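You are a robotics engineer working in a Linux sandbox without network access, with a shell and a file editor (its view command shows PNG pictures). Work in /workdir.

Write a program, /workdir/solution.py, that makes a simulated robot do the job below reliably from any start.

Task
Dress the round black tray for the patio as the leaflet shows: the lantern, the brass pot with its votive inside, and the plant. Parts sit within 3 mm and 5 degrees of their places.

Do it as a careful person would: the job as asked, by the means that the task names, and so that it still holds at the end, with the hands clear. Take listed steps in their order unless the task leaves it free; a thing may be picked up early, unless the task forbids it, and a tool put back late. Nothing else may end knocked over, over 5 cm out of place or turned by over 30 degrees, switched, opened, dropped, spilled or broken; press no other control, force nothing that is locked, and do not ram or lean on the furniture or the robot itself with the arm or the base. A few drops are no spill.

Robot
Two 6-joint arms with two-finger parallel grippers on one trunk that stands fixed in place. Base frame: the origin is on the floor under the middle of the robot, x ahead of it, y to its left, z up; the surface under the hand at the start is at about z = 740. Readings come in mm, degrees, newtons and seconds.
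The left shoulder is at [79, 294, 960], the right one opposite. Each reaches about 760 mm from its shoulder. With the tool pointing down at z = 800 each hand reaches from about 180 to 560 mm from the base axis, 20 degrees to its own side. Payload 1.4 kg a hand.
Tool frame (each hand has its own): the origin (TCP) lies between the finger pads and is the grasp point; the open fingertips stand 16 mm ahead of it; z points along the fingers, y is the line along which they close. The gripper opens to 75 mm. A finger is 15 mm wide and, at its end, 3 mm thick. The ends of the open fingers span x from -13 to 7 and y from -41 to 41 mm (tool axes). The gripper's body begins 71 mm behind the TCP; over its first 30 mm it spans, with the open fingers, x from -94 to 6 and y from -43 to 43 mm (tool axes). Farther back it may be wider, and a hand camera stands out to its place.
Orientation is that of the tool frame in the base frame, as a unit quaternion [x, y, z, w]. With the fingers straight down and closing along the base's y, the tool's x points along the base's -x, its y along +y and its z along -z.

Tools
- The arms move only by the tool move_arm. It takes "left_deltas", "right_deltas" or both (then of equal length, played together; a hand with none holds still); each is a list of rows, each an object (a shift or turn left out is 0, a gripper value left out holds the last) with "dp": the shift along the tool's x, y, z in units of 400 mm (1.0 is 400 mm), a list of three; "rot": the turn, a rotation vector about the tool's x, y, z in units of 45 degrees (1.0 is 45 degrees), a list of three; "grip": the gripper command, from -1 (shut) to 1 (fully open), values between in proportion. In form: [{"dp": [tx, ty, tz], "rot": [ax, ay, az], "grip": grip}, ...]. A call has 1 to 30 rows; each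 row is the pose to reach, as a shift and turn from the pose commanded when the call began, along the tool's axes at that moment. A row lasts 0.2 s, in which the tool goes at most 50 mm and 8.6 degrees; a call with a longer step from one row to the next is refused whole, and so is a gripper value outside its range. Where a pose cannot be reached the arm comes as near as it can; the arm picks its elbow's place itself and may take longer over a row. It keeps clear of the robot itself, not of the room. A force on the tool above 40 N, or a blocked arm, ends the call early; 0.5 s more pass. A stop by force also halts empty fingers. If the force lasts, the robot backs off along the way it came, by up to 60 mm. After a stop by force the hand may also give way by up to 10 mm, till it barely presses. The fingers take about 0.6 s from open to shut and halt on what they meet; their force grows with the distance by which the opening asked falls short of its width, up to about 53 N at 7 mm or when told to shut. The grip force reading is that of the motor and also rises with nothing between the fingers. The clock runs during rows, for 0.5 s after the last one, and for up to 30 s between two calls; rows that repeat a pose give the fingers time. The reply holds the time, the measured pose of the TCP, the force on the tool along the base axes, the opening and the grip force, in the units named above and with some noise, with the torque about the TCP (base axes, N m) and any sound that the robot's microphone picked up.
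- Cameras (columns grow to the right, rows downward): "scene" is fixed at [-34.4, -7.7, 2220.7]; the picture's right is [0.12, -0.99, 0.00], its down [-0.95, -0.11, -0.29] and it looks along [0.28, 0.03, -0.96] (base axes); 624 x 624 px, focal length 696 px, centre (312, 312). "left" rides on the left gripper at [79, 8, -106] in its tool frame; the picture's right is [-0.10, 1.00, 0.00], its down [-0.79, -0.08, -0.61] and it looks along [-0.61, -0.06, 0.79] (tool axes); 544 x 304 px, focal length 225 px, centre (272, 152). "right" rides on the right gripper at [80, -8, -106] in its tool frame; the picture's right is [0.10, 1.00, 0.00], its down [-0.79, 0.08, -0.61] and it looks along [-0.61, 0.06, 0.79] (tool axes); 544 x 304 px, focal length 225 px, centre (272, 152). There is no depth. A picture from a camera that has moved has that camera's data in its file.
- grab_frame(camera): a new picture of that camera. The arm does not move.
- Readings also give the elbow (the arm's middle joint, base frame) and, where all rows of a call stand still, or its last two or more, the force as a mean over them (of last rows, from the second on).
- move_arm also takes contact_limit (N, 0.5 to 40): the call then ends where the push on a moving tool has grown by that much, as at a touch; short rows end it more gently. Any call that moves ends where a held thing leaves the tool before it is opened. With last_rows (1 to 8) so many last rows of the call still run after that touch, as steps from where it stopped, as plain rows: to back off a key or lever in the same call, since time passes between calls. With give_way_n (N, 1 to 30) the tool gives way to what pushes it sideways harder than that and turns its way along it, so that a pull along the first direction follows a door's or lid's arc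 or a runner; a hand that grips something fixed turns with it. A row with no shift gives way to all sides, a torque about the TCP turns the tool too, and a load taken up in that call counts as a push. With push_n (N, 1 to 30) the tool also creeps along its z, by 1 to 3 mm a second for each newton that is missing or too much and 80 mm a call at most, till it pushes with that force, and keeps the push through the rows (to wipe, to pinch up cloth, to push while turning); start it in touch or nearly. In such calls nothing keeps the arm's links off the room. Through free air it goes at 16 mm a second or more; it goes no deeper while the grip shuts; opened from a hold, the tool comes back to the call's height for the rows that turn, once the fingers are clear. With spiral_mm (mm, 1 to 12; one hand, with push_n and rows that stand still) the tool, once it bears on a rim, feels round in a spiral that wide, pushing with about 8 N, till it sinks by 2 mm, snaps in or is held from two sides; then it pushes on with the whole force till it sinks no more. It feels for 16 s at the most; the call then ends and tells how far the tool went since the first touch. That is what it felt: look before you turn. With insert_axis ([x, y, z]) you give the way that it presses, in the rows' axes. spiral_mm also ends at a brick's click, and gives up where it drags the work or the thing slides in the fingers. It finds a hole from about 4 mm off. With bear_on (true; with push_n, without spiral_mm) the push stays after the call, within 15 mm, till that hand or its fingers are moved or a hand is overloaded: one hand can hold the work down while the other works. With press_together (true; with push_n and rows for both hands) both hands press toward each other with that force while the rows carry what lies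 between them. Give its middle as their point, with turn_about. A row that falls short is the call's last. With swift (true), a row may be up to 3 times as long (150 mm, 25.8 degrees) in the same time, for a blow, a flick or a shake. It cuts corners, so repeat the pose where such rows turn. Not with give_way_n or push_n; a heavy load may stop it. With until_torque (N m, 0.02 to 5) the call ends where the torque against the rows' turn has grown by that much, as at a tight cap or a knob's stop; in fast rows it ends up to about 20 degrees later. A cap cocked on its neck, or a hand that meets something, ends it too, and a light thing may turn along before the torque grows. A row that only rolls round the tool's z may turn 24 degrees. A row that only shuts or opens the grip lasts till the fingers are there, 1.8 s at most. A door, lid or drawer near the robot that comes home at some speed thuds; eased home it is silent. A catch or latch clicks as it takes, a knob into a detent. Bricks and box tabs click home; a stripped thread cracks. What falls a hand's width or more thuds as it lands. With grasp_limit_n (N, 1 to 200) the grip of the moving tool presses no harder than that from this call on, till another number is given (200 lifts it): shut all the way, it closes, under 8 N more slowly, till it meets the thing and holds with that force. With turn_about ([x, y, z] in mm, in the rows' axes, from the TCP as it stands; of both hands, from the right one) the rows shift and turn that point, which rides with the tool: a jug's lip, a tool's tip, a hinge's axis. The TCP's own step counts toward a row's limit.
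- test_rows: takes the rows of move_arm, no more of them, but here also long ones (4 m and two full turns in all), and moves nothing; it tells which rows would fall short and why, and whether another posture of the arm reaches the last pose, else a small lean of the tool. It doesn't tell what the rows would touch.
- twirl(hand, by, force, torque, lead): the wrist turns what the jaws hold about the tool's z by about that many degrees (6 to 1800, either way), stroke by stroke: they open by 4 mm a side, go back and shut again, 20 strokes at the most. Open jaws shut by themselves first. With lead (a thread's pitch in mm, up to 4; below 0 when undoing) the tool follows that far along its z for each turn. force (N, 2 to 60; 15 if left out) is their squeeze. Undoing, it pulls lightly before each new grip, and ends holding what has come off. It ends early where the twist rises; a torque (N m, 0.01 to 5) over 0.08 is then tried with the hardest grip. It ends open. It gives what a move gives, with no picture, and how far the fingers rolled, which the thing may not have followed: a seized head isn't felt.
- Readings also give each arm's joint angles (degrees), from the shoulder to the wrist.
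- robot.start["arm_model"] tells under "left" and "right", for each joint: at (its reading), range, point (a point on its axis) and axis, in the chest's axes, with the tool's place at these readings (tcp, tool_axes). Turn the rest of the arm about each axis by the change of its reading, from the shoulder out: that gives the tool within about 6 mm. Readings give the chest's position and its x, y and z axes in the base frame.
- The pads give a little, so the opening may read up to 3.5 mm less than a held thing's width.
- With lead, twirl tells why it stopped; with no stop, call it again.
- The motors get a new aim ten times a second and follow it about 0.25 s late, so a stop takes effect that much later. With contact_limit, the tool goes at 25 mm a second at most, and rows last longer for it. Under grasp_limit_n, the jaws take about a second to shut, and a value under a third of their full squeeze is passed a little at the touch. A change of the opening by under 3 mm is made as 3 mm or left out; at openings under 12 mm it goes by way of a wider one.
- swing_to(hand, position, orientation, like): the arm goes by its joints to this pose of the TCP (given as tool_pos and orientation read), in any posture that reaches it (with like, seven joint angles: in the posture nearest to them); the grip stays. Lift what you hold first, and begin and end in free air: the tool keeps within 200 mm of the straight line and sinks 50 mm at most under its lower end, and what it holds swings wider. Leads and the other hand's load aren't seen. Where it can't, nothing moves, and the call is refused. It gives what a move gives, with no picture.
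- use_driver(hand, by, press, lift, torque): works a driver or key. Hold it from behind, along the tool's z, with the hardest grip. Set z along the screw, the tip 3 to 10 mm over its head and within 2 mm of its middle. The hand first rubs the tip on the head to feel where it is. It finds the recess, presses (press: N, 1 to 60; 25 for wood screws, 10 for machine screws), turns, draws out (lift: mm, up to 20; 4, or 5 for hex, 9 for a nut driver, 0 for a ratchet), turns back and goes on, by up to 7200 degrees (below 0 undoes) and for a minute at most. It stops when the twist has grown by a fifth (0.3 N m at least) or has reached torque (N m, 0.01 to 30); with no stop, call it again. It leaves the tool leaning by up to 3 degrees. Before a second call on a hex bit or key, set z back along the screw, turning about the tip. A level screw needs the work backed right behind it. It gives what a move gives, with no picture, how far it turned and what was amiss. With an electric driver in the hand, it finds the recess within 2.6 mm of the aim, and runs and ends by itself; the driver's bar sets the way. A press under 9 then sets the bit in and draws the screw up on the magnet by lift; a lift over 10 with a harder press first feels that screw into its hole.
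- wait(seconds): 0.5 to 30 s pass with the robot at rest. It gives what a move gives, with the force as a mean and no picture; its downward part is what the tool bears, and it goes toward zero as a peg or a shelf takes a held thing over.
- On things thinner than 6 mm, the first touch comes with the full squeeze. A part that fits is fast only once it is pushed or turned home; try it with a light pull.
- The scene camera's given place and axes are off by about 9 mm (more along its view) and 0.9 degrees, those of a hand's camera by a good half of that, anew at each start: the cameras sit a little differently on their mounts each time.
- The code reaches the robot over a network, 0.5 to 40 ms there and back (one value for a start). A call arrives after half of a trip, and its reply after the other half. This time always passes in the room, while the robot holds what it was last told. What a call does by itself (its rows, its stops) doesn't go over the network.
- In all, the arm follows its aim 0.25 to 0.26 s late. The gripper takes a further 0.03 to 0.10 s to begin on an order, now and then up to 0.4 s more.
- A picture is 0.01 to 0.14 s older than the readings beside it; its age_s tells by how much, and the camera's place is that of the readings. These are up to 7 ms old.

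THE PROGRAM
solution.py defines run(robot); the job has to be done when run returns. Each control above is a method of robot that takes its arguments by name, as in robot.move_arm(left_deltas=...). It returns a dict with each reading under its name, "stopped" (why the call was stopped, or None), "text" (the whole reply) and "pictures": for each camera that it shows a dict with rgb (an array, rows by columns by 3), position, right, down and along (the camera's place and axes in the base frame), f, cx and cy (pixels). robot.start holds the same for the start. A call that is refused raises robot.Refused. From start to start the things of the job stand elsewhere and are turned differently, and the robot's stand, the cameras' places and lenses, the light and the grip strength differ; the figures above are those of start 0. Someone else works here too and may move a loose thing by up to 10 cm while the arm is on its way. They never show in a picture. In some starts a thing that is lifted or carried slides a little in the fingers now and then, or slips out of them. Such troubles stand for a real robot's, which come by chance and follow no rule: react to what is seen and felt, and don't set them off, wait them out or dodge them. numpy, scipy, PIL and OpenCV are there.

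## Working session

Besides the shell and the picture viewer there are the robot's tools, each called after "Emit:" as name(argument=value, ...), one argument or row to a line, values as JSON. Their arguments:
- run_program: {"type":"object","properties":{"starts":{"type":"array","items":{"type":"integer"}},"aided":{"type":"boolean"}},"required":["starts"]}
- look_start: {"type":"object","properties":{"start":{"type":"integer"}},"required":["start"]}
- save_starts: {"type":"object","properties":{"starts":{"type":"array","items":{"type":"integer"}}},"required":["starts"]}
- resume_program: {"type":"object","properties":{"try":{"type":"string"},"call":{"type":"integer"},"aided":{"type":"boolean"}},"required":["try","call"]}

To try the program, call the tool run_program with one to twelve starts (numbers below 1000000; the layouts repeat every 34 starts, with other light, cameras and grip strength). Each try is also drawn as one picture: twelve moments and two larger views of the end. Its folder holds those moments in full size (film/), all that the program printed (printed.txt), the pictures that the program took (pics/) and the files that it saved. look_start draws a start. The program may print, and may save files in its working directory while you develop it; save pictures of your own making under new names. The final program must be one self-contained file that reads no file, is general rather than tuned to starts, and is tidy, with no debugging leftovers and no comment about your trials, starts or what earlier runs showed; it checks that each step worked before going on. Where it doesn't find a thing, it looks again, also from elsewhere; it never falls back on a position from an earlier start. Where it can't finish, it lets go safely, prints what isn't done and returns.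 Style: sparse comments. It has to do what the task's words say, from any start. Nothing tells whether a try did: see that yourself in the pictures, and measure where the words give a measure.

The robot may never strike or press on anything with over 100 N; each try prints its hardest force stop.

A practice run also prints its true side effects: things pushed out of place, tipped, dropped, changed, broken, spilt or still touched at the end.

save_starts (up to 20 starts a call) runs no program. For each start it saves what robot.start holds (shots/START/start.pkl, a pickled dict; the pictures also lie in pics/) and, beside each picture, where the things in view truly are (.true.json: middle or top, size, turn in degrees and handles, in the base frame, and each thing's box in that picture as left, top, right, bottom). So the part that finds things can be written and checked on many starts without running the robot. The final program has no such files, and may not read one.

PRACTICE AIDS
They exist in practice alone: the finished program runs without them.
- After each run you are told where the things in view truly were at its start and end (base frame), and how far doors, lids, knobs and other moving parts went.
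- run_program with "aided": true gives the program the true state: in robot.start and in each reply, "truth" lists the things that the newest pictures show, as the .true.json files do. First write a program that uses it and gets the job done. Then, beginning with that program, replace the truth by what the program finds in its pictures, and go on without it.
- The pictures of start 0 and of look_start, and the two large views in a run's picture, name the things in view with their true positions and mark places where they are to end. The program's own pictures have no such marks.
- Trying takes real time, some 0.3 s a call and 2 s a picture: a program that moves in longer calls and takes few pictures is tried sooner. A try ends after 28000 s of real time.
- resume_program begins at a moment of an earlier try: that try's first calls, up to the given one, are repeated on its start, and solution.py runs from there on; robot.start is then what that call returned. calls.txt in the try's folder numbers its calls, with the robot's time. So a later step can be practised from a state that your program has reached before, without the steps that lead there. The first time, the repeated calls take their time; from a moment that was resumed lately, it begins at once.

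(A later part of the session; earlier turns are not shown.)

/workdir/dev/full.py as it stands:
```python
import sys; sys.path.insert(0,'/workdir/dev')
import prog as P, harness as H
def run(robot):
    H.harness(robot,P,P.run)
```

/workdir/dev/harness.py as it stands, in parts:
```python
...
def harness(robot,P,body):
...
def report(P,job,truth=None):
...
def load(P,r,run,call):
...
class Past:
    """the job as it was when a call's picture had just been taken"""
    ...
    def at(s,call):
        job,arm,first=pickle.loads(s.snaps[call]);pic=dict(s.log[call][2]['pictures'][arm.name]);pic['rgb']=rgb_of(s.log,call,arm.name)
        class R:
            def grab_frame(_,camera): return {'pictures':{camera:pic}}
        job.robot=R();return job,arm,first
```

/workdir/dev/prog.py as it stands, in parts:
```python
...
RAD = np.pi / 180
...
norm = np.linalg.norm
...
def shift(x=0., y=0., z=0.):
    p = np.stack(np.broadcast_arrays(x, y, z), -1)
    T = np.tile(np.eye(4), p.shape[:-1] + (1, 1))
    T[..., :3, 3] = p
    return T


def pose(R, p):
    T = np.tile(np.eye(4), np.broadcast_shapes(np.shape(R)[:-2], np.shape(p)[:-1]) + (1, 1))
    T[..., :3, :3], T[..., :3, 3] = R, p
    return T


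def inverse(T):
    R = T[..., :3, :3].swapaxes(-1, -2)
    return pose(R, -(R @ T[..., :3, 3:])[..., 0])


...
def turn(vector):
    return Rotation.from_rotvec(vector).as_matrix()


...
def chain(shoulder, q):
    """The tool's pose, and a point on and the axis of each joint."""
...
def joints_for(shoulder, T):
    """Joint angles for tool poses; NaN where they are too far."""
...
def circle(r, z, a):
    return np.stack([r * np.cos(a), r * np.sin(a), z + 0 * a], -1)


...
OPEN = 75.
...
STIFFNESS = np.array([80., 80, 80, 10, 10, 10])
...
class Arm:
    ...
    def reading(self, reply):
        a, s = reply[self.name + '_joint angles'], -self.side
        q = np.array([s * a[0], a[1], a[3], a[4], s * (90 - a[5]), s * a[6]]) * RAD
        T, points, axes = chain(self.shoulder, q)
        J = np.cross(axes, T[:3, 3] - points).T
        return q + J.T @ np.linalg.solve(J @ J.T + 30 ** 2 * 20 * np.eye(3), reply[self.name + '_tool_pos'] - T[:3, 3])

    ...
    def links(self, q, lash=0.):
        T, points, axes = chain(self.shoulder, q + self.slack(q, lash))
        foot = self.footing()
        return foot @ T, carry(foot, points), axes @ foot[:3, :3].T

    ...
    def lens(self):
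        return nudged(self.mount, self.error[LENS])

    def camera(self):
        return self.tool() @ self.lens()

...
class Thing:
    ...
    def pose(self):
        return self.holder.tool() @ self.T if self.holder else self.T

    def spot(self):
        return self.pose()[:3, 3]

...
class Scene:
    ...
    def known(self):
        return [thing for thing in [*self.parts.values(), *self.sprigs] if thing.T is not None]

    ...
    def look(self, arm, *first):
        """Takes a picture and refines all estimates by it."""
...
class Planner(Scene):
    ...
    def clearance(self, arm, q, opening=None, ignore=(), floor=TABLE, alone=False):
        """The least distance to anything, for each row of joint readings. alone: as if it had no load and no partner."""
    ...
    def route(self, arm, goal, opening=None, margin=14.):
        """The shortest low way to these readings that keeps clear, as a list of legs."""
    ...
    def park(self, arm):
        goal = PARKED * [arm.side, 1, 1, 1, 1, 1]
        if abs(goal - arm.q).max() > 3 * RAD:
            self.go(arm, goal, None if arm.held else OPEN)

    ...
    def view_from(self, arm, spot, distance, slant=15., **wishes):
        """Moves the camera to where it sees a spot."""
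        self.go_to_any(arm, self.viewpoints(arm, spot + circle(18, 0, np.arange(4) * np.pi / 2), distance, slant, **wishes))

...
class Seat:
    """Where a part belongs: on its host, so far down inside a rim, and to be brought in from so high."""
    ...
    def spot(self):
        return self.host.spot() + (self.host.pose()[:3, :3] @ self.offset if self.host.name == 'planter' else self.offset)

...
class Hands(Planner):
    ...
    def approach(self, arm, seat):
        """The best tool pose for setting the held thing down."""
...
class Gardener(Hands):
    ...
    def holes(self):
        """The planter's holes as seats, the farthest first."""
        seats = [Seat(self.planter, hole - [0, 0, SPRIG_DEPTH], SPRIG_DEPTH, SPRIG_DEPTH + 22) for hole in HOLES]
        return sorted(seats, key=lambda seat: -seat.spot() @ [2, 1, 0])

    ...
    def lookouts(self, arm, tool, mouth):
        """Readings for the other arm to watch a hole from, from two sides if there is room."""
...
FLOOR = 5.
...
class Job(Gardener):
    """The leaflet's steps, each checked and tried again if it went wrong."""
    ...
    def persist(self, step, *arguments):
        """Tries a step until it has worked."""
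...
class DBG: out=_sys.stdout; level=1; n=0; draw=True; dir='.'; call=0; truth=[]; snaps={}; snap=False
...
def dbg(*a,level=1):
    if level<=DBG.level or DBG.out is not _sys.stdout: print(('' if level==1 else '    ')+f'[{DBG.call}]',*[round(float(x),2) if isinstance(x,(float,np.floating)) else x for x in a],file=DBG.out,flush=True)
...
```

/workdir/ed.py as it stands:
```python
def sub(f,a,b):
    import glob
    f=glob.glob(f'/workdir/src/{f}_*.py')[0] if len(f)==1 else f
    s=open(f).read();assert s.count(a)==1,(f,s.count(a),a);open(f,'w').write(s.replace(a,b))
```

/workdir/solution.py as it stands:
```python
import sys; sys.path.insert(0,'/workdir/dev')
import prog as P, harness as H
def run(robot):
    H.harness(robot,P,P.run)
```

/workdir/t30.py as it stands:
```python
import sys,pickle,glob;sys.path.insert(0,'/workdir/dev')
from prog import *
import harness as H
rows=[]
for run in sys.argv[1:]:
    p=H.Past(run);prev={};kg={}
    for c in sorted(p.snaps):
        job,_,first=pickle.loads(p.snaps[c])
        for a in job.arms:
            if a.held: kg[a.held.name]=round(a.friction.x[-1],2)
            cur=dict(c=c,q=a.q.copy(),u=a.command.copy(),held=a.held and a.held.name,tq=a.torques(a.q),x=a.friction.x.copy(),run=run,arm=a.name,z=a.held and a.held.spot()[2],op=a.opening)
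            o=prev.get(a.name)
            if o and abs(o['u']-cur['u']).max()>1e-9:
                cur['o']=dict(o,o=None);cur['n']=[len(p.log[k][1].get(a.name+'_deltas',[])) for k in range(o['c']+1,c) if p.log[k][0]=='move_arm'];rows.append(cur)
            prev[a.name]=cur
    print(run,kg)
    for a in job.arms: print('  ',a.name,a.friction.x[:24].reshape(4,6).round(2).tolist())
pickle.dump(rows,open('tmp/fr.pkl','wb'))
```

```bash
cd /workdir; python t30.py 018_start1 018_start2 018_start3 | cut -c1-250; cat > t42.py <<'E'
import sys,pickle;sys.path.insert(0,'/workdir/dev')
from prog import *
rows=pickle.load(open('tmp/fr.pkl','rb'))
for r in rows:
    sh=np.array([60,300*(1 if r['arm']=='left' else -1),960.])
    lead=(r['u']-r['q'])/RAD
    if abs(lead[2])>2.3 or abs(lead[1])>2.6 or abs(lead[0])>1.0:
        A=chain(sh,r['u'])[0];B=chain(sh,r['q'])[0]
        print(r['run'][-1],r['c'],r['arm'][0],(r['held'] or '')[:7],np.round(r['q']/RAD).astype(int),'lead',lead.round(1),'cmd',A[:3,3].round(),'d',(A-B)[:3,3].round())
E
python t42.py | sed 's/  */ /g' | head -70
```

```text
018_start1 {'planter': np.float64(0.43), 'pot': np.float64(0.24), 'lantern base': np.float64(0.17), 'votive': np.float64(0.06), 'candle': np.float64(0.09), 'sleeve': np.float64(0.38), 'pot lid': np.float64(0.11), 'lantern lid': np.float64(0.12), 'spr
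   left [[0.02, -0.02, -0.07, 0.28, 0.07, 0.08], [0.34, 0.53, 0.34, 0.95, 0.96, 0.93], [0.0, -0.05, -0.04, -0.11, -0.52, 0.0], [0.0, 0.14, 0.17, 0.3, 0.16, 0.0]]
   right [[-0.11, 0.16, -0.32, 0.05, 0.11, 0.05], [0.46, 0.52, 0.42, 1.12, 0.8, 0.71], [0.0, -0.03, -0.03, -0.09, -0.37, 0.0], [0.0, 0.14, 0.14, 0.26, 0.22, 0.0]]
018_start2 {'planter': np.float64(0.39), 'pot': np.float64(0.15), 'lantern base': np.float64(0.13), 'votive': np.float64(0.04), 'candle': np.float64(0.06), 'sleeve': np.float64(0.36), 'pot lid': np.float64(0.1), 'lantern lid': np.float64(0.13), 'spri
   left [[-0.08, 0.06, -0.14, 0.22, -0.11, 0.08], [0.41, 0.49, 0.3, 1.2, 0.86, 0.9], [0.0, -0.03, -0.04, -0.24, -0.51, 0.0], [0.0, 0.13, 0.17, 0.52, 0.12, 0.0]]
   right [[-0.22, -0.35, 0.17, 0.01, 0.12, -0.19], [0.39, 0.53, 0.29, 0.91, 1.08, 0.69], [0.0, -0.02, -0.04, 0.04, -0.57, 0.0], [0.0, 0.13, 0.15, 0.34, 0.29, 0.0]]
018_start3 {'planter': np.float64(0.39), 'pot': np.float64(0.21), 'lantern base': np.float64(0.2), 'candle': np.float64(0.1), 'votive': np.float64(0.07), 'sleeve': np.float64(0.36), 'pot lid': np.float64(0.04), 'lantern lid': np.float64(0.15)}
   left [[0.14, -0.07, -0.02, -0.19, -0.19, 0.06], [0.35, 0.47, 0.27, 1.02, 0.82, 0.98], [0.0, -0.04, -0.01, -0.07, -0.56, 0.0], [0.0, 0.13, 0.17, 0.29, 0.09, 0.0]]
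   right [[0.4, -0.23, -0.33, 0.23, 0.26, 0.48], [0.43, 0.53, 0.34, 1.07, 1.06, 0.87], [0.0, -0.04, -0.04, 0.0, -0.62, 0.0], [0.0, 0.14, 0.19, 0.44, 0.15, 0.0]]
1 49 r planter [-1 67 35 42 -8 16] lead [-0. -5.9 -0.4 -2.9 0.5 0.8] cmd [ 702. -325. 928.] d [19. 1. 72.]
1 128 l lantern [-23 67 47 61 -5 18] lead [-0. -3.5 -1.4 0.7 -0.9 0. ] cmd [524. 99. 809.] d [12. -8. 35.]
1 133 l [-23 65 44 65 -4 18] lead [-0.1 -3. -0.3 0.4 0.1 -0.1] cmd [522. 103. 830.] d [ 6. -3. 26.]
1 135 l [-38 45 59 74 18 97] lead [-0.3 -2.7 1.7 0.5 1. 1. ] cmd [483. 86. 943.] d [-4. 4. 15.]
1 165 l votive [-32 34 103 35 -1 -12] lead [ 0.2 3.2 2.2 -5.7 1.1 0.1] cmd [372. 97. 768.] d [ 2. 4. -28.]
1 175 l votive [-32 34 103 34 -1 -12] lead [ 0.2 3.5 2. -5.7 1.1 0.9] cmd [374. 97. 767.] d [ 2. 5. -29.]
1 185 l votive [-32 34 103 34 -1 -12] lead [ 0.2 3.7 1.9 -5.6 1.2 0. ] cmd [375. 96. 766.] d [ 2. 4. -30.]
1 195 l votive [-32 34 103 34 -1 -12] lead [ 0.3 3.9 1.8 -5.7 1.2 0. ] cmd [376. 96. 765.] d [ 3. 4. -31.]
1 205 l votive [-32 35 102 33 -1 -12] lead [ 0.5 3.8 2.3 -6.1 1.2 -0. ] cmd [382. 96. 764.] d [ 3. 6. -32.]
1 215 l votive [-32 35 102 33 -1 -12] lead [ 0.5 3.9 2.3 -6.5 -0.8 0.9] cmd [381. 91. 763.] d [ 0. 2. -33.]
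1 219 l votive [-32 34 102 32 -1 -12] lead [ 0.1 2. 2.5 -5.3 1.4 -0. ] cmd [384. 92. 775.] d [ 2. 4. -21.]
1 225 l votive [-32 34 103 30 -1 -12] lead [-0. 3.9 2.6 -6.4 1.5 -0.9] cmd [382. 91. 761.] d [ -1. 5. -34.]
1 310 l candle [-23 54 51 62 -4 9] lead [ 0.5 -3.1 1.7 -1.6 -1.2 -0.8] cmd [519. 99. 887.] d [ 4. -1. 19.]
1 312 l candle [-23 54 56 57 -4 9] lead [ 0.5 -2.9 1.8 -1.9 -1. 0.8] cmd [521. 101. 863.] d [ 6. -0. 16.]
1 319 l [-5 40 61 68 18 70] lead [ 0.5 -2.7 2.2 -2. 1.2 1.4] cmd [532. 358. 969.] d [-0. 8. 13.]
1 330 l sleeve [18 39 72 48 1 -3] lead [ 0.2 -3.2 -3.2 0.4 -0.7 -0.1] cmd [532. 455. 938.] d [15. 4. 43.]
1 333 l sleeve [-19 42 45 72 3 -2] lead [-0.3 -3.5 -0.1 -2. -0. 0.3] cmd [ 525. 148. 1015.] d [ 5. -4. 31.]
1 337 l sleeve [-18 40 67 52 1 -3] lead [ 0.4 -3.5 0.3 -2.2 -1. 0.8] cmd [533. 150. 940.] d [10. -2. 29.]
1 392 l lantern [-24 44 47 69 3 -11] lead [-0.4 1.4 -2.5 0.8 -0.7 1. ] cmd [512. 98. 970.] d [ 2. -7. 1.]
1 394 l lantern [-24 43 51 66 3 -11] lead [-0.4 -3. 1. -1.9 -0.1 0.2] cmd [513. 97. 979.] d [ 2. -5. 22.]
1 396 l lantern [-24 43 54 63 3 -11] lead [-0.1 -3. 0.5 -1.7 0. 0.2] cmd [515. 100. 970.] d [ 5. -2. 24.]
1 398 l lantern [-24 42 53 63 3 -11] lead [-0.1 -2.9 -1.5 -1.2 0.1 0.2] cmd [523. 96. 986.] d [ 9. -4. 33.]
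1 422 r sprig [ 9 52 66 63 1 -6] lead [-0. -2.6 -0.8 0.8 0. 0.1] cmd [ 483. -237. 839.] d [ 7. 1. 22.]
1 487 r sprig [12 66 42 73 12 12] lead [-0. -2.6 -0.2 0.8 0.1 -0. ] cmd [ 511. -159. 842.] d [ 3. 1. 22.]
1 540 r [ -6 64 46 51 -11 -92] lead [-0.2 2.5 -2.8 -0.2 -1. -0.3] cmd [ 636. -442. 821.] d [ 6. -6. -7.]
2 17 l [ 63 -16 116 83 -18 -90] lead [ 1.1 0.6 -1.3 1.5 0.8 1.4] cmd [ 224. 428. 1016.] d [-5. 2. 3.]
2 47 r planter [ -3 20 109 38 6 -15] lead [ 0. -3. -1.9 0.4 1.4 0.4] cmd [ 425. -309. 884.] d [14. 4. 26.]
2 49 r planter [ 24 13 116 38 -1 11] lead [ 0.4 0.2 -2.3 0.4 0.1 1. ] cmd [ 360. -158. 877.] d [10. 8. 9.]
2 59 r planter [ 24 15 118 33 -1 11] lead [ 0.4 -2.9 -1.7 -0.2 0.1 1.2] cmd [ 365. -155. 867.] d [14. 10. 23.]
2 63 r planter [ 24 15 119 33 -1 11] lead [ 0.4 -2.8 -1.8 0. 0.1 0.4] cmd [ 365. -155. 867.] d [14. 9. 23.]
2 71 r planter [ 24 16 118 33 -2 11] lead [-0. -2.8 -1.7 -0.1 0.3 0.4] cmd [ 366. -158. 866.] d [15. 8. 23.]
2 75 r planter [ 24 15 119 33 -1 11] lead [ 0.2 -2.7 -2.1 0.1 1.3 0.3] cmd [ 364. -154. 866.] d [14. 12. 23.]
2 106 r pot [ 49 35 100 38 5 -25] lead [ 0.1 -2.8 -1.2 1. -0.7 0.1] cmd [318. -9. 823.] d [ 8. 7. 22.]
2 148 l lantern [-39 51 78 43 -3 17] lead [-0.2 -2.7 -1.7 1.9 1. -0.9] cmd [416. 16. 802.] d [ 8. -6. 27.]
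2 218 l sleeve [ 1 47 56 62 -5 15] lead [-0. 0.8 -2.9 0.8 0.6 0.2] cmd [554. 303. 906.] d [7. 2. 7.]
2 221 l sleeve [-44 31 62 72 -6 11] lead [-0.5 -3.4 0.6 -2.4 0.3 -0.4] cmd [ 361. -6. 1012.] d [ 2. -6. 22.]
2 274 l lantern [-38 34 61 69 -1 -1] lead [-0.8 1.3 -2.3 1.5 -0.5 0.5] cmd [404. 18. 976.] d [-3. -7. 1.]
2 276 l lantern [-38 34 65 65 -1 -2] lead [-0.6 -2.8 0.7 -1.8 -0.7 -0.9] cmd [403. 13. 979.] d [-1. -8. 19.]
2 278 l lantern [-38 33 67 63 -1 -1] lead [-0.3 -2.7 0.4 -1.7 1.1 -0.1] cmd [410. 21. 971.] d [ 5. -3. 19.]
2 348 r sprig [-11 73 31 71 24 42] lead [-0. -3.6 0.9 -0.2 0.3 0.1] cmd [ 587. -304. 850.] d [ 5. -0. 28.]
2 391 r [-12 55 58 58 -11 -64] lead [ 0.4 -2.6 0.7 -0.9 -1.2 -0.7] cmd [ 545. -473. 865.] d [ 6. -1. 21.]
2 414 r [-38 2 132 47 0 51] lead [-1.1 0.9 -1.3 1.1 -1.1 -1.4] cmd [ 247. -412. 857.] d [-3. -7. 1.]
2 468 r [-53 -22 121 83 18 70] lead [-1.2 -0.7 0.7 1.1 1.2 0.2] cmd [ 222. -362. 1011.] d [-3. 4. 1.]
2 658 r [-28 7 88 79 21 95] lead [-1. -1.9 1.4 1. -0.9 0.2] cmd [ 387. -367. 1053.] d [-12. -3. 2.]
3 48 r planter [ 24 35 85 46 8 -23] lead [ 0. -3.9 -1.9 -0.3 -0.9 -0.4] cmd [ 469. -113. 900.] d [16. 4. 38.]
3 50 r planter [45 52 53 60 -3 17] lead [ 0.5 0.8 -2.8 1.2 -2.3 0.7] cmd [417. 63. 881.] d [5. 3. 6.]
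3 59 r [45 52 52 60 -3 16] lead [-0.2 -2.8 -0.3 0.8 -0.1 -0.7] cmd [417. 61. 902.] d [ 3. -1. 25.]
3 81 r pot [61 60 51 52 3 3] lead [ 0.5 -3.5 2. -2.4 -1.4 0.7] cmd [312. 172. 838.] d [ 3. 8. 22.]
3 88 r [60 59 47 58 3 2] lead [-0.4 -2.9 -0. 0.3 1. -0.5] cmd [314. 163. 870.] d [ 3. 3. 26.]
3 90 r [ 70 42 54 75 -19 -88] lead [ 0.5 -2.9 2. 0.4 -1.2 -0.8] cmd [312. 113. 997.] d [-4. -7. 15.]
3 133 l candle [ 9 50 67 50 2 0] lead [ 0. -2.7 -1.5 0.9 -0. -0.1] cmd [544. 383. 860.] d [ 9. 2. 28.]
3 152 l votive [11 71 38 42 5 -5] lead [-0.1 -3.2 -1.2 0.7 0.2 -0.2] cmd [657. 430. 833.] d [10. 2. 38.]
3 226 l sleeve [30 36 76 47 1 4] lead [ 0.3 -3.3 -2.6 0.3 -0.8 -0.2] cmd [476. 550. 936.] d [12. 6. 40.]
3 229 l sleeve [-13 35 57 68 1 5] lead [-0.4 -3.4 1. -2.8 -1.4 0.4] cmd [ 514. 197. 1012.] d [ 4. -8. 24.]
3 235 l sleeve [-13 34 77 48 1 4] lead [-0.1 -3.5 -2.1 -1.3 -0.1 0.6] cmd [529. 199. 946.] d [16. -4. 40.]
3 237 l sleeve [-13 34 76 48 1 4] lead [ 0. -3.3 -1.5 -2.5 -0.3 -1.2] cmd [533. 198. 948.] d [18. -5. 37.]
3 243 l sleeve [-13 34 76 49 1 4] lead [-0.4 -3.5 -1.8 -0.3 -1. -0.4] cmd [522. 193. 944.] d [10. -9. 37.]
3 245 l sleeve [-13 34 77 48 1 4] lead [-0.3 -3.5 0.6 -2.4 -1. -0.3] cmd [521. 193. 933.] d [ 8. -8. 27.]
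3 251 l sleeve [-13 32 82 44 1 4] lead [-0.1 0.3 -2.8 0.3 -0.9 -0.4] cmd [522. 196. 916.] d [11. -6. 12.]
3 255 l sleeve [-13 32 81 44 1 4] lead [ 0.1 -3.2 -2.1 -2.6 -0.9 -0.3] cmd [534. 195. 948.] d [21. -7. 41.]
3 265 r [ -3 -3 147 16 9 -21] lead [ 1.1 -1.4 0.1 -1.1 1.2 0.2] cmd [ 312. -293. 827.] d [7. 8. 6.]
3 267 r [ -3 2 149 9 10 -21] lead [ 1. 0.5 0.1 -0.8 1.1 1.8] cmd [ 306. -290. 797.] d [ 1. 9. -1.]
3 279 r pot lid [ 55 48 61 48 8 -14] lead [-0.9 2.3 -2.4 -0.1 1.5 -1.1] cmd [355. 138. 863.] d [ 8. 4. -7.]
3 281 r pot lid [ 55 48 65 45 9 -14] lead [-0.8 2.6 -2.4 0.4 0.7 -0.5] cmd [352. 132. 845.] d [ 8. 1. -10.]
3 283 r pot lid [ 55 49 63 46 9 -13] lead [-0.9 2.9 -5.5 3.5 -1.3 0.6] cmd [358. 129. 856.] d [13. -1. 1.]
3 285 r pot lid [ 55 50 61 48 9 -14] lead [-0.8 2.4 -4.6 2.8 -1.5 -1. ] cmd [360. 128. 856.] d [14. -3. 0.]
3 287 r pot lid [ 55 50 61 49 8 -14] lead [-0.7 2.8 -5.4 3.3 -1.2 -0.8] cmd [360. 128. 856.] d [12. -1. 1.]
3 289 r pot lid [ 55 51 60 49 8 -14] lead [-0.6 3.6 -4.5 2.1 -1.5 0. ] cmd [358. 128. 843.] d [ 11. -1. -11.]
3 291 r pot lid [ 55 52 57 52 7 -14] lead [-0.5 2.7 -5.3 3.1 -1.3 -0.8] cmd [359. 127. 855.] d [11. -0. 0.]
3 293 r pot lid [ 55 53 57 53 7 -14] lead [-0.1 2.8 -5.4 3.2 -1.6 0.1] cmd [355. 130. 855.] d [8. 2. 1.]
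```

```bash
cd /workdir; cat > t43.py <<'E'
import sys,pickle;sys.path.insert(0,'/workdir/dev')
from prog import *
run=sys.argv[1]
log=pickle.load(open(f'runs/{run}/log.pkl','rb'))
def rd(r,n):
    a,s=r[n+'_joint angles'],(-1 if n=='left' else 1)
    return np.array([s*a[0],a[1],a[3],a[4],s*(90-a[5]),s*a[6]])*RAD
out=[]
for n in ('left','right'):
    sh=np.array([60,300*(1 if n=='left' else -1),960.])
    C=chain(sh,rd(log[0][2],n))[0]
    for c,(f,k,r) in enumerate(log):
        if f!='move_arm' or n+'_deltas' not in k: continue
        row=k[n+'_deltas'][-1];C=C@pose(turn(np.array(row['rot'])*45*RAD),np.array(row['dp'])*400)
        q=rd(r,n);T,p,ax=chain(sh,q)
        if r['stopped'] or any('out of reach' in x for x in r): C=T
        u=joints_for(sh,C)
        J=np.c_[np.cross(ax,T[:3,3]-p)/1000,ax]
        tau=-J@np.r_[r[n+'_contact_force'],r[n+'_ft_torque']]
        out.append((n,c,q/RAD,(u-q)/RAD,tau))
L=np.array([o[3] for o in out]);Tq=np.array([o[4] for o in out]);ok=np.isfinite(L).all(1)
for j in range(6):
    p=np.polyfit(Tq[ok,j],L[ok,j],1);print(j,p,np.median(abs(np.polyval(p,Tq[ok,j])-L[ok,j])))
for n,c,q,l,t in out:
    if n==sys.argv[2] and int(sys.argv[3])<=c<=int(sys.argv[4]): print(c,q.round(),'lead',l.round(1),'tau/k',(t/STIFFNESS/RAD).round(1))
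E
python t43.py 018_start3 right 255 335 | sed 's/  */ /g'
```

```text
0 [0.25 0.02] 0.19313022116674133
1 [ 0.09 -0.11] 1.2522175595419491
2 [ 0.55 -0.29] 0.4542858587807239
3 [-0.44 -0.37] 0.8873621579431319
4 [ 1.39 -0.14] 0.5883663571472685
5 [1.25 0.04] 0.4839663799681285
262 [-17. 22. 107. 59. 15. 5.] lead [ 0.7 1.1 -2. -0.6 1.8 0.3] tau/k [ -0.1 -0.6 -1.9 -10.3 1.9 -0.1]
264 [ -3. -3. 147. 16. 9. -21.] lead [ 1.2 -1.4 0.2 -1.1 1.1 0.2] tau/k [0.5 0.5 1.8 8.7 3. 0.8]
266 [ -3. 2. 149. 9. 10. -21.] lead [ 1.1 0.4 0.2 -0.9 1.1 1.8] tau/k [0.3 0.7 1. 2.4 2.3 0.8]
268 [ -4. 5. 153. 1. 11. -22.] lead [ 0.7 0.7 0.2 -1.8 0.9 0.7] tau/k [-0.2 1. 0.8 0.7 -1.4 -0.8]
270 [ -4. 5. 153. 0. 11. -22.] lead [ 0.5 -0.1 -0.4 0.3 -0.3 0.5] tau/k [-0.1 0.6 1. 3. -1.3 -1. ]
271 [ -4. 5. 153. 0. 11. -22.] lead [ 0.5 -0.1 -0.4 0.4 -0.3 0.5] tau/k [-0.1 0.8 1.3 4. -1.2 -0.7]
273 [ -4. -1. 151. 8. 11. -23.] lead [ 0.5 -1.8 -2.1 1.1 0.1 0.5] tau/k [-0.4 -1.1 -1.2 -2.3 -1.8 -1. ]
275 [ 45. 17. 102. 38. 6. -7.] lead [ 0.2 1.6 -3.5 1.7 0.7 -0.8] tau/k [ 0.3 -1.1 -2.5 -12.2 1.8 -0.5]
276 [ 55. 48. 60. 50. 8. -13.] lead [-0. 1.9 -2. -0.3 -0.8 0.4] tau/k [0.3 0.6 0.4 0.5 0.2 0.5]
278 [ 55. 48. 62. 47. 8. -13.] lead [-0.9 2.6 -2.7 0.1 1.5 -1.2] tau/k [-0.2 0.8 0.5 0.2 -0.2 -0.8]
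280 [ 55. 48. 65. 45. 9. -14.] lead [-0.8 2.9 -2.9 0.6 0.7 -0.6] tau/k [-0.3 0.7 -0.3 -6.2 -1. -1.5]
282 [ 55. 49. 64. 46. 9. -13.] lead [-0.8 3.3 -6.1 3.8 -1.4 0.5] tau/k [ -0.6 -1.7 -3.4 -20.7 -2.3 -0.7]
284 [ 55. 50. 62. 48. 9. -14.] lead [-0.8 2.8 -5.1 3. -1.6 -1.1] tau/k [ -0.5 -1.6 -3.4 -22.2 -2.2 -2. ]
286 [ 55. 50. 61. 48. 8. -14.] lead [-0.7 3.1 -5.8 3.5 -1.2 -0.9] tau/k [ -0.5 -1.5 -3.1 -20.3 -2.4 -1.9]
288 [ 55. 50. 61. 49. 8. -14.] lead [-0.5 3.9 -4.9 2.3 -1.5 -0. ] tau/k [ -0.1 -0.2 -2.4 -20.1 -1.8 -1.2]
290 [ 55. 52. 58. 52. 7. -14.] lead [-0.4 3. -5.7 3.4 -1.3 -0.8] tau/k [ -0.2 -2.1 -3.7 -23.1 -1.3 -1.5]
292 [ 55. 52. 57. 52. 7. -14.] lead [-0.1 3.1 -5.9 3.5 -1.6 0. ] tau/k [ -0.2 -1.9 -3.4 -22.2 -0.9 -1. ]
294 [ 55. 52. 57. 52. 7. -14.] lead [ 0.3 3.2 -6. 3.5 -1.1 -0.8] tau/k [ 0.3 -1.8 -3.2 -20.1 -0. -0.8]
296 [ 55. 52. 57. 53. 7. -14.] lead [-0.4 3.1 -5.9 3.4 -1.1 0. ] tau/k [ -0.3 -2.2 -3.6 -22.1 -1.1 -0.8]
298 [ 55. 53. 57. 51. 6. -14.] lead [-0.6 3.2 -4.5 0.4 -1. -0. ] tau/k [ -0.5 -0.5 -2. -16.1 -1.8 -1.2]
300 [ 55. 53. 58. 51. 6. -14.] lead [-0.2 3.6 -5.3 3.3 -1.2 -0.7] tau/k [ -0.3 -0. -1.6 -13.9 -1.5 -1.1]
302 [ 55. 52. 59. 50. 6. -14.] lead [ 0.1 0.4 -2.5 1.4 -0.3 0. ] tau/k [ 0.5 2.2 3.2 18.4 0.6 1. ]
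303 [ 55. 50. 57. 54. 6. -14.] lead [-0.2 -1.3 -4.8 3. 0.1 0.1] tau/k [ 0.5 -1.6 -0.9 -0.4 1.4 0.6]
305 [-45. -26. 118. 77. -1. 1.] lead [ 0.8 0.7 -2.3 1.8 1.4 0.4] tau/k [-0.1 -0.4 -1.4 -4.3 -1.3 -1. ]
306 [-72. -5. 95. 80. -1. -1.] lead [ 0.1 0.9 -1.7 1.9 -0.5 2. ] tau/k [-0.2 -0.5 -1.8 -7.8 -1.8 0.2]
333 [-36. 31. 99. 58. 15. 6.] lead [ 1. 1. -1.5 -0.8 1.8 0.1] tau/k [ -0.3 -0.6 -1.9 -11.4 0.8 -0.3]
335 [-40. 28. 104. 53. 22. 1.] lead [ 0.1 -2.2 0.7 -1. 1.9 0. ] tau/k [ 0.4 0.3 1.8 10.7 0.7 -0.9]
```

```bash
cd /workdir; sed -i "s/        if f!='move_arm' or n+'_deltas' not in k: continue/        if f=='move_arm' and r['stopped'] and len(sys.argv)>5: C=chain(sh,rd(r,n))[0]\n        if f!='move_arm' or n+'_deltas' not in k: continue/" t43.py; python t43.py 018_start3 right 255 335 both | sed 's/  */ /g' | cut -d t -f1; python - <<'E'
import pickle
log=pickle.load(open('/workdir/runs/018_start3/log.pkl','rb'))
print(log[181][2]['text'][-700:]); print(log[181][2]['stopped'])
E
```

```text
0 [0.24 0.01] 0.18212601767658507
1 [ 0.13 -0.19] 1.2818667612992658
2 [0.42 0.06] 0.33782237841581736
3 [-0.32 -0.56] 0.8072490565013721
4 [ 1.33 -0.14] 0.5997629530626576
5 [ 1.32 -0.02] 0.47131092386623574
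262 [-17. 22. 107. 59. 15. 5.] lead [ 0.2 1.3 -1. -1.1 1.3 -0.5] 
264 [ -3. -3. 147. 16. 9. -21.] lead [ 0.4 -1.3 1.2 -1.5 1.3 -1. ] 
266 [ -3. 2. 149. 9. 10. -21.] lead [ 0.3 0.7 1.2 -1.4 1.2 0.6] 
268 [ -4. 5. 153. 1. 11. -22.] lead [-0.3 1.1 1.2 -2.4 1.1 -0.7] 
270 [ -4. 5. 153. 0. 11. -22.] lead [-0.4 0.3 0.6 -0.3 -0.1 -0.8] 
271 [ -4. 5. 153. 0. 11. -22.] lead [-0.4 0.3 0.6 -0.2 -0.1 -0.8] 
273 [ -4. -1. 151. 8. 11. -23.] lead [-0.3 -1.6 -1.1 0.7 0.3 -0.8] 
275 [ 45. 17. 102. 38. 6. -7.] lead [ 0.5 1. -1.4 0.8 0.9 -0.8] 
276 [ 55. 48. 60. 50. 8. -13.] lead [ 0.4 0.7 1.7 -2.2 -0.5 0.6] 
278 [ 55. 48. 62. 47. 8. -13.] lead [-0.4 1.4 1. -1.8 1.8 -1. ] 
280 [ 55. 48. 65. 45. 9. -14.] lead [-0.4 1.8 0.5 -1.2 0.9 -0.4] 
282 [ 55. 49. 64. 46. 9. -13.] lead [-0.4 2.1 -2.3 1.8 -1.1 0.7] 
284 [ 55. 50. 62. 48. 9. -14.] lead [-0.4 1.5 -1.3 1. -1.4 -0.9] 
286 [ 55. 50. 61. 48. 8. -14.] lead [-0.3 1.8 -1.9 1.4 -1. -0.7] 
288 [ 55. 50. 61. 49. 8. -14.] lead [-0.1 2.7 -1. 0.2 -1.2 0.1] 
290 [ 55. 52. 58. 52. 7. -14.] lead [-0. 1.6 -1.5 1.1 -1. -0.7] 
292 [ 55. 52. 57. 52. 7. -14.] lead [ 0.3 1.6 -1.6 1.2 -1.3 0.2] 
294 [ 55. 52. 57. 52. 7. -14.] lead [ 0.7 1.7 -1.7 1.3 -0.8 -0.7] 
296 [ 55. 52. 57. 53. 7. -14.] lead [-0. 1.6 -1.5 1.1 -0.8 0.2] 
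298 [ 55. 53. 57. 51. 6. -14.] lead [-0.1 1.8 -0.3 -1.8 -0.7 0.2] 
300 [ 55. 53. 58. 51. 6. -14.] lead [ 0.2 2.2 -1.1 1. -1. -0.5] 
302 [ 55. 52. 59. 50. 6. -14.] lead [ 0.5 -0.9 1.4 -0.6 0. 0.2] 
303 [ 55. 50. 57. 54. 6. -14.] lead [ 0.2 -2.8 -0.6 0.9 0.4 0.3] 
305 [-45. -26. 118. 77. -1. 1.] lead [-0.2 0.8 -1.7 1.4 1.1 -1.1] 
306 [-72. -5. 95. 80. -1. -1.] lead [-0.1 1.4 -1.7 1.3 -1. 1.3] 
333 [-36. 31. 99. 58. 15. 6.] lead [ 0.5 1.4 -1.1 -1.1 1.1 -0.7] 
335 [-40. 28. 104. 53. 22. 1.] lead [-0.4 -1.7 0.9 -1.1 1.3 -1. ] 
eft_width: 5.3
left_grasp_force: 0.1
left_joint angles: [-6.2, 15.5, 0.0, 117.7, 32.5, 91.7, -0.8]
left_elbow: [150.0, 310.1, 1214.0]
right_tool_pos: [131.3, -523.0, 1037.4]
right_orientation: [0.591, 0.802, -0.046, 0.068]
right_contact_force: [0.0, 0.4, -0.3]
right_ft_torque: [0.0, -0.02, 0.0]
right_width: 74.9
right_grasp_force: 0.0
right_joint angles: [-72.6, -5.8, 0.0, 96.1, 80.4, 89.6, 0.2]
right_elbow: [58.2, -292.9, 1223.1]
left joints allow a turn about the tool's z of: [120.0, -120.0]
chest position: [-0.0, 0.1, 960.1]
chest axes: [[1.0, 0.0, 0.0], [0.0, 1.0, 0.0], [0.0, 0.0, 1.0]]
stopped in row 7 (left hand): the held thing left the tool; the commanded pose is now the measured one
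stopped in row 7 (left hand): the held thing left the tool; the commanded pose is now the measured one
```

```bash
cd /workdir; cat > t44.py <<'E'
import sys,pickle,time;sys.path.insert(0,'/workdir/dev')
from prog import *
import harness as H
from fake import why
DBG.level=0
for run,c in (('018_start1',581),('018_start1',854),('018_start2',432),('018_start2',585)):
    p=H.Past(run);job,arm,first=p.at(c);arm=job.right;w=job.left
    seat=[s for s in job.holes() if min(norm(s.spot()-x.spot()) for x in job.sprigs if x.T is not None and not x.holder)>10][0]
    tool=job.approach(arm,seat);mouth=seat.spot()+[0,0,34]
    print(run,c,'hole',(mouth-job.planter.spot()).round(),'tool z',tool[:3,2].round(2),'qr',(arm.q/RAD).round(),'ql',(w.q/RAD).round(),'planter',job.planter.spot().round())
    t=time.time();posts=job.lookouts(arm,tool,mouth);print([len(s) for s in posts],time.time()-t)
    for some in posts:
        for q in some:
            cam=w.links(q)[0]@w.lens();d=cam[:3,3]-mouth
            try: job.route(w,q,OPEN);o='ok'
            except Trouble as e: o='no'
            print('   ',(q/RAD).round(),'bearing',round(np.arctan2(d[1],d[0])/RAD),'slant',round(np.arccos(d[2]/norm(d))/RAD),'d',round(norm(d)),o,job.clearance(w,q[None],OPEN).round())
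E
python t44.py
```

```text
018_start1 581 hole [-25.  24.  78.] tool z [ 0.71  0.26 -0.66] qr [ 42.  14. 108.  14. -14.  18.] ql [72. -5. 95. 80. -0.  0.] planter [465. -35. 744.]
[4, 4, 4] 0.7756607532501221
    [-10.  28.  98.  38. -48. -44.] bearing 121 slant 43 d 274 ok [36.]
    [-13.  32.  84.  52. -40. -46.] bearing 121 slant 34 d 275 ok [27.]
    [ -9.  22. 112.  26. -47. -82.] bearing 121 slant 34 d 275 ok [23.]
    [-16.  14. 111.  28. -32. -72.] bearing 141 slant 34 d 275 ok [23.]
    [-25.  -3. 142.  -3. -15. -97.] bearing 161 slant 43 d 274 ok [30.]
    [-16.  14. 111.  28. -32. -72.] bearing 141 slant 34 d 275 ok [23.]
    [-10.  28.  98.  38. -48. -44.] bearing 121 slant 43 d 274 ok [36.]
    [-13.  32.  84.  52. -40. -46.] bearing 121 slant 34 d 275 ok [27.]
    [-10.  28.  98.  38. -48. -44.] bearing 121 slant 43 d 274 ok [36.]
    [-16.  14. 111.  28. -32. -72.] bearing 141 slant 34 d 275 ok [23.]
    [-13.  32.  84.  52. -40. -46.] bearing 121 slant 34 d 275 ok [27.]
    [ -9.  22. 112.  26. -47. -82.] bearing 121 slant 34 d 275 ok [23.]
018_start1 854 hole [-24. -25.  78.] tool z [ 0.5   0.58 -0.64] qr [ 26.   6. 118.  10.  19. -12.] ql [72. -5. 96. 80. -0. -0.] planter [465. -35. 744.]
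[4, 4, 4] 0.5060608386993408
    [-20.  16. 118.  11. -35. -74.] bearing 137 slant 43 d 274 ok [23.]
    [-22.  20. 104.  29. -31. -74.] bearing 137 slant 34 d 275 ok [28.]
    [-23.  19. 104.  23. -38.  -0.] bearing 117 slant 60 d 270 ok [31.]
    [-24.  14. 115.  13. -31. -46.] bearing 137 slant 51 d 272 ok [26.]
    [-31.   4. 135.  -3. -14. -98.] bearing 157 slant 43 d 274 ok [28.]
    [-34.   4. 128.   2. -10. -69.] bearing 157 slant 51 d 272 ok [22.]
    [-30.   8. 121.  15. -16. -99.] bearing 157 slant 34 d 275 ok [28.]
    [-20.  16. 118.  11. -35. -74.] bearing 137 slant 43 d 274 ok [23.]
    [-24.  14. 115.  13. -31. -46.] bearing 137 slant 51 d 272 ok [26.]
    [-20.  16. 118.  11. -35. -74.] bearing 137 slant 43 d 274 ok [23.]
    [-18.  15. 131. -10. -39. -75.] bearing 137 slant 51 d 272 ok [26.]
    [-31.   8. 121.   7. -20. -23.] bearing 137 slant 60 d 270 ok [30.]
018_start2 432 hole [-24.  24.  78.] tool z [ 0.7   0.41 -0.58] qr [ 48. -17. 141.   7. -20.  16.] ql [72. -5. 95. 80.  0.  0.] planter [ 357. -110.  745.]
[1, 1, 1] 1.42806077003479
    [ -42.    3.  144.  -14.  -13. -104.] bearing 145 slant 42 d 221 ok [20.]
    [ -42.    3.  144.  -14.  -13. -104.] bearing 145 slant 42 d 221 ok [20.]
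    [ -42.    3.  144.  -14.  -13. -104.] bearing 145 slant 42 d 221 ok [20.]
018_start2 585 hole [-24.  24.  78.] tool z [ 0.69  0.26 -0.67] qr [ 49. -10. 131.  20. -25.  27.] ql [72. -5. 95. 80. -0.  1.] planter [ 358. -110.  745.]
[3, 3, 3] 1.3242805004119873
    [-52. -15. 148.  -1. -14. 111.] bearing 85 slant 43 d 274 ok [28.]
    [-32.   7. 118.  28. -30. -77.] bearing 125 slant 34 d 275 ok [28.]
    [ -42.    3.  144.  -14.  -13. -104.] bearing 145 slant 42 d 221 ok [19.]
    [ -42.    3.  144.  -14.  -13. -104.] bearing 145 slant 42 d 221 ok [19.]
    [-32.   7. 118.  28. -30. -77.] bearing 125 slant 34 d 275 ok [28.]
    [-52. -15. 148.  -1. -14. 111.] bearing 85 slant 43 d 274 ok [28.]
    [ -42.    3.  144.  -14.  -13. -104.] bearing 145 slant 42 d 221 ok [19.]
    [-32.   7. 118.  28. -30. -77.] bearing 125 slant 34 d 275 ok [28.]
    [-52. -15. 148.  -1. -14. 111.] bearing 85 slant 43 d 274 ok [28.]
```

```bash
cd /workdir; awk -F'[][]' '($2+0>=574 && $2+0<=583)' runs/018_start1/log.txt | sed 's/  */ /g' | cut -c1-190; sed -i "s/(('018_start1',581).*/(('018_start1',578),('018_start1',851),('018_start2',429),('018_start2',583)):/" t44.py; python t44.py | grep -v bearing
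```

```text
[575] gripped sprig 36.1
[576] look 247 right sprg:50/94 tray:26/77
[576] | sprig true [ 350 -175 762] t90 y-130 err [15. -2.8 0.3] t89.3
 [577] play r 17 q [ 51.08 28.48 131.37 24.19 -38.02 -86.4 ] err [ 0.24 0.09 0.01 -0.2 0.07 -0.35] way [ 0 -1 -1 1 0 -1]
[578] look 248 right sprg:50/94 tray:38/84 plar:65/94
[578] | sprig true [ 350 -175 807] t90 y-129 err [15.1 -2.6 0.3] t89.1
[578] lifted sprig 36.1 [ 2.19 0.16 -1.02 0. 0.79 0.42]
 [578] go right 2 [430.87 -6.54 944.63] [ 42.13 14.28 107.62 13.75 -14.71 18.05]
 [580] play r 58 q [ 41.84 14.33 107.7 13.69 -14.38 18.01] err [-0.28 0.05 0.08 -0.06 0.33 -0.04] way [ 1 1 1 -1 -1 1]
[581] look 249 right plar:83/80 sprg:48/77 tray:20/60 leat:28/100 land:40/100 slee:45/82
[581] | planter true [451 -33 794] t0 y-180 err [13.6 -1.5 -1. ] t0.2 | sprig true [424 -6 924] t1 y125 err [13.1 -1.9 -1.1] t0.3
[581] TROUBLE the left camera finds no place to look from
 [581] go right 3 [ 328.16 -151.29 791.69] [ 7.63 52.88 93.29 67.61 31.98 42.3 ]
 [583] play r 36 q [ 7.5 52.91 93.49 67.98 32. 42.3 ] err [-0.13 0.03 0.19 0.38 0.02 0.01] way [-1 1 -1 1 1 1]
018_start1 578 hole [-25.  24.  78.] tool z [ 0.71  0.26 -0.66] qr [ 51.  28. 132.  24. -38. -87.] ql [72. -5. 95. 80. -0.  0.] planter [465. -35. 744.]
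[] 1.2615306377410889
018_start1 851 hole [-24. -25.  78.] tool z [ 0.5   0.58 -0.64] qr [ 20.  50.  95.  75. -22. -22.] ql [72. -5. 96. 80. -0. -0.] planter [465. -35. 744.]
[] 1.0842437744140625
018_start2 429 hole [-24.  24.  78.] tool z [ 0.77  0.28 -0.58] qr [ 16.  18. 143.  32. -32. -58.] ql [72. -5. 95. 80.  0.  0.] planter [ 357. -110.  745.]
[] 1.2288813591003418
018_start2 583 hole [-24.  24.  78.] tool z [ 0.73  0.13 -0.67] qr [ 44. -11. 138.  10. -16.  15.] ql [72. -5. 95. 80. -0.  1.] planter [ 358. -110.  745.]
[] 1.1765382289886475
```

```bash
cd /workdir; cat > t45.py <<'E'
import sys,pickle,time;sys.path.insert(0,'/workdir/dev')
from prog import *
import harness as H
DBG.level=1
p=H.Past('018_start3');job,arm,first=p.at(336)
print(first[0].spot(),first[0].pose()[:3,2],[ (s.spot().round(),s.pose()[:3,2].round(2),s.missed) for s in job.sprigs],job.parts['leaflet'].T.round(2))
E
python t45.py;  awk -F'[][]' '($2+0>=331 && $2+0<=336)' runs/018_start3/log.txt | sed 's/  */ /g' | cut -c1-190 | head -24; python - <<'E'
import sys;sys.path.insert(0,'/workdir')
import cv2,numpy as np
a=[cv2.imread(f'/workdir/runs/018_start3/v{c}.jpg') for c in (334,336)]
cv2.imwrite('/workdir/tmp/m.png',np.vstack(a))
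E
```

```text
[ 367.02 -343.3   762.54] [-0.27 -0.96  0.  ] [(array([ 367., -343.,  763.]), array([-0.27, -0.96,  0.  ]), 0), (array([ 548., -425.,  761.]), array([-0.99,  0.13,  0.01]), 0), (array([ 820., -344.,  744.]), array([-0.63,  0.69,  0.35]), 0), (array([ 827., -319.,  739.]), array([-0.74,  0.18,  0.65]), 0)] [[  1.    -0.     0.02 644.04]
 [  0.     1.    -0.   103.86]
 [ -0.02   0.     1.   741.49]
 [  0.     0.     0.     1.  ]]
[331] look 147 left land:264/71 leat:79/96 slee:40/100 plar:179/100 blok:58/100
[331] | lantern lid true [501 153 916] t0 y-153 err [16.4 -3. -0.5] t1.2
[331] over lantern lid [1.15 0.25 0.25] 1.22
[331] over lantern lid [0.99 0.29 0.23] 0.49
[331] placed lantern lid
 [331] go left 1 [ 146.55 539.59 1037.33] [72. -5. 95. 80. 0. 0.]
 [332] play l 24 q [71.7 -5.03 95.27 79.6 0.3 -0.1 ] err [-0.3 -0.03 0.27 -0.4 0.3 -0.1 ] way [ 1 1 -1 1 -1 1]
 [332] go right 1 [ 349.49 -440.4 852.33] [-35.51 30.29 99.18 58.18 15.4 7.26]
 [333] play r 14 q [-35.94 30.6 99.11 58.21 14.78 6.49] err [-0.42 0.31 -0.06 0.03 -0.62 -0.76] way [ 1 1 -1 -1 1 -1]
[334] moved sprig 0.0 1.0 [ 3.75 7.11 5.35 0.07 0.26 -0.41]
[334] look 148 right sprg:40/100 blok:139/100
[334] | sprig true [ 336 -408 763] t90 y-16 err [12.6 -1.8 -0.2] t89.8
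 [334] go right 1 [ 346.2 -447.16 850.14] [-39.82 28.01 103.94 52.67 22.55 1.73]
 [335] play r 6 q [-40.1 28.22 103.93 52.91 21.99 1.2 ] err [-0.28 0.21 -0.01 0.24 -0.56 -0.53] way [-1 -1 1 -1 1 -1]
[336] look 149 right sprg:38/100 blok:135/100 leat:18/94
[336] | sprig true [ 336 -408 763] t90 y-16 err [12.6 -2. -0.2] t89.8
[336] choose sprig None inf pitch None
[336] choose sprig None inf pitch None
[336] choose sprig right 3.05 pitch 48.0
[336] choose sprig right 3.99 pitch 48.0
[336] TROUBLE the right camera finds no place to look from
[336] choose sprig None inf pitch None
[336] choose sprig None inf pitch None
[336] choose sprig right 3.51 pitch 48.0
```

View /workdir/tmp/m.png

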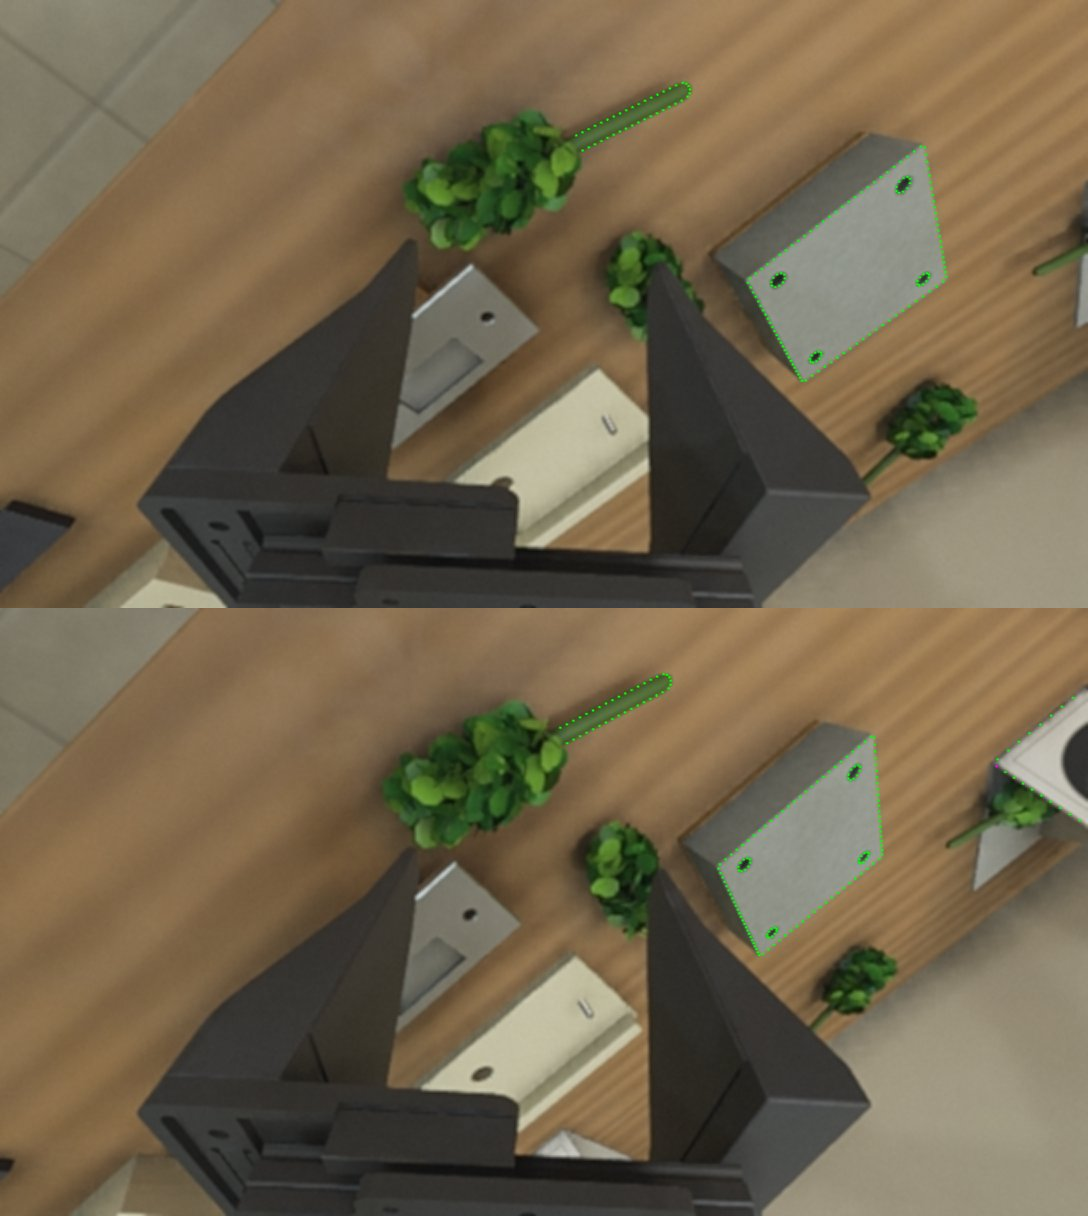

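```bash
cd /workdir; cp -r src tmp/src_018; cat > e1.py <<'E'
from ed import sub
sub('c',"""            short = any('out of reach' in key for key in self.reply)
            if short or self.reply['stopped']:
                dbg('CUT', self.name, self.reply['text'][:300], [k for k in self.reply if 'reach' in k])
                self.command = self.reading(self.reply)
                return False""","""            short = any('out of reach' in key for key in self.reply)
            if short or self.reply['stopped']:
                dbg('CUT', self.name, self.reply['stopped'], [k for k in self.reply if 'reach' in k])
                for arm in self.job.arms if self.reply['stopped'] else [self]:
                    arm.command = arm.reading(self.reply)
                return False""")
sub('b',"(4, 20, 'white')], kg=.15)","(4, 20, 'white')], kg=.17)")
sub('b',"paint=[(51, 149, 'white')], kg=.2)","paint=[(51, 149, 'white')], kg=.36)")
sub('b',"(5, 42, 'black')], kg=.1)","(5, 42, 'black')], kg=.13)")
sub('c',"self.P[-1, -1] = (kg / 2) ** 2","self.P[-1, -1] = (kg / 4) ** 2")
sub('f',"(inverse(T) @ np.r_[eye, 1])[:3], 6., 1.)","(inverse(T) @ np.r_[eye, 1])[:3], 12., 1.)")
sub('i',"""        self.seats = {'planter': Seat(tray, (8.2, -84.9, FLOOR)), 'pot': Seat(tray, (-76.5, 35.8, FLOOR)),
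                      'lantern base': Seat(tray, (69.9, 48.1, FLOOR)),
""","""        plan = circle(85, FLOOR, np.array([-85, 155, 35]) * RAD)
        self.seats = {'planter': Seat(tray, plan[0]), 'pot': Seat(tray, plan[1]), 'lantern base': Seat(tray, plan[2]),
""")
E
cat ed.py; python e1.py; cat > dev/exp_explore.py <<'E'
import sys; sys.path.insert(0,'/workdir/dev')
import prog as P, harness as H, numpy as np
from prog import *
def body(r):
    job=Job(r);job.persist(job.explore);H.report(P,job)
    arm=job.right;job.park(job.left)
    L=job.parts['leaflet'].T
    if L is None: L=shift(*job.tray.spot()+[230,10,0])
    for spot,d,slant,bearing in ((L@[100,-200,20,1],300,50,-100),(L@[70,-230,20,1],260,35,-135),([760,-340,760],300,38,None),([620,-440,760],320,20,None),([540,-220,760],320,15,None),([330,-400,760],320,5,None)):
        try:
            job.view_from(arm,np.array(spot[:3],float),d,slant,row=80,lowest=900,bearing=bearing and bearing*RAD,through=job.known())
            v=job.look(arm);e=v.camera[:3,3]-spot[:3];P.dbg('VIEW',np.array(spot[:3]),norm(e),np.arccos(e[2]/norm(e))/RAD,np.arctan2(e[1],e[0])/RAD)
        except Trouble as t: P.dbg('TROUBLE',t)
def run(robot):
    H.harness(robot,P,body)
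E
python build.py; cp dev/exp_explore.py solution.py
```

```text
def sub(f,a,b):
    import glob
    f=glob.glob(f'/workdir/src/{f}_*.py')[0] if len(f)==1 else f
    s=open(f).read();assert s.count(a)==1,(f,s.count(a),a);open(f,'w').write(s.replace(a,b))
```

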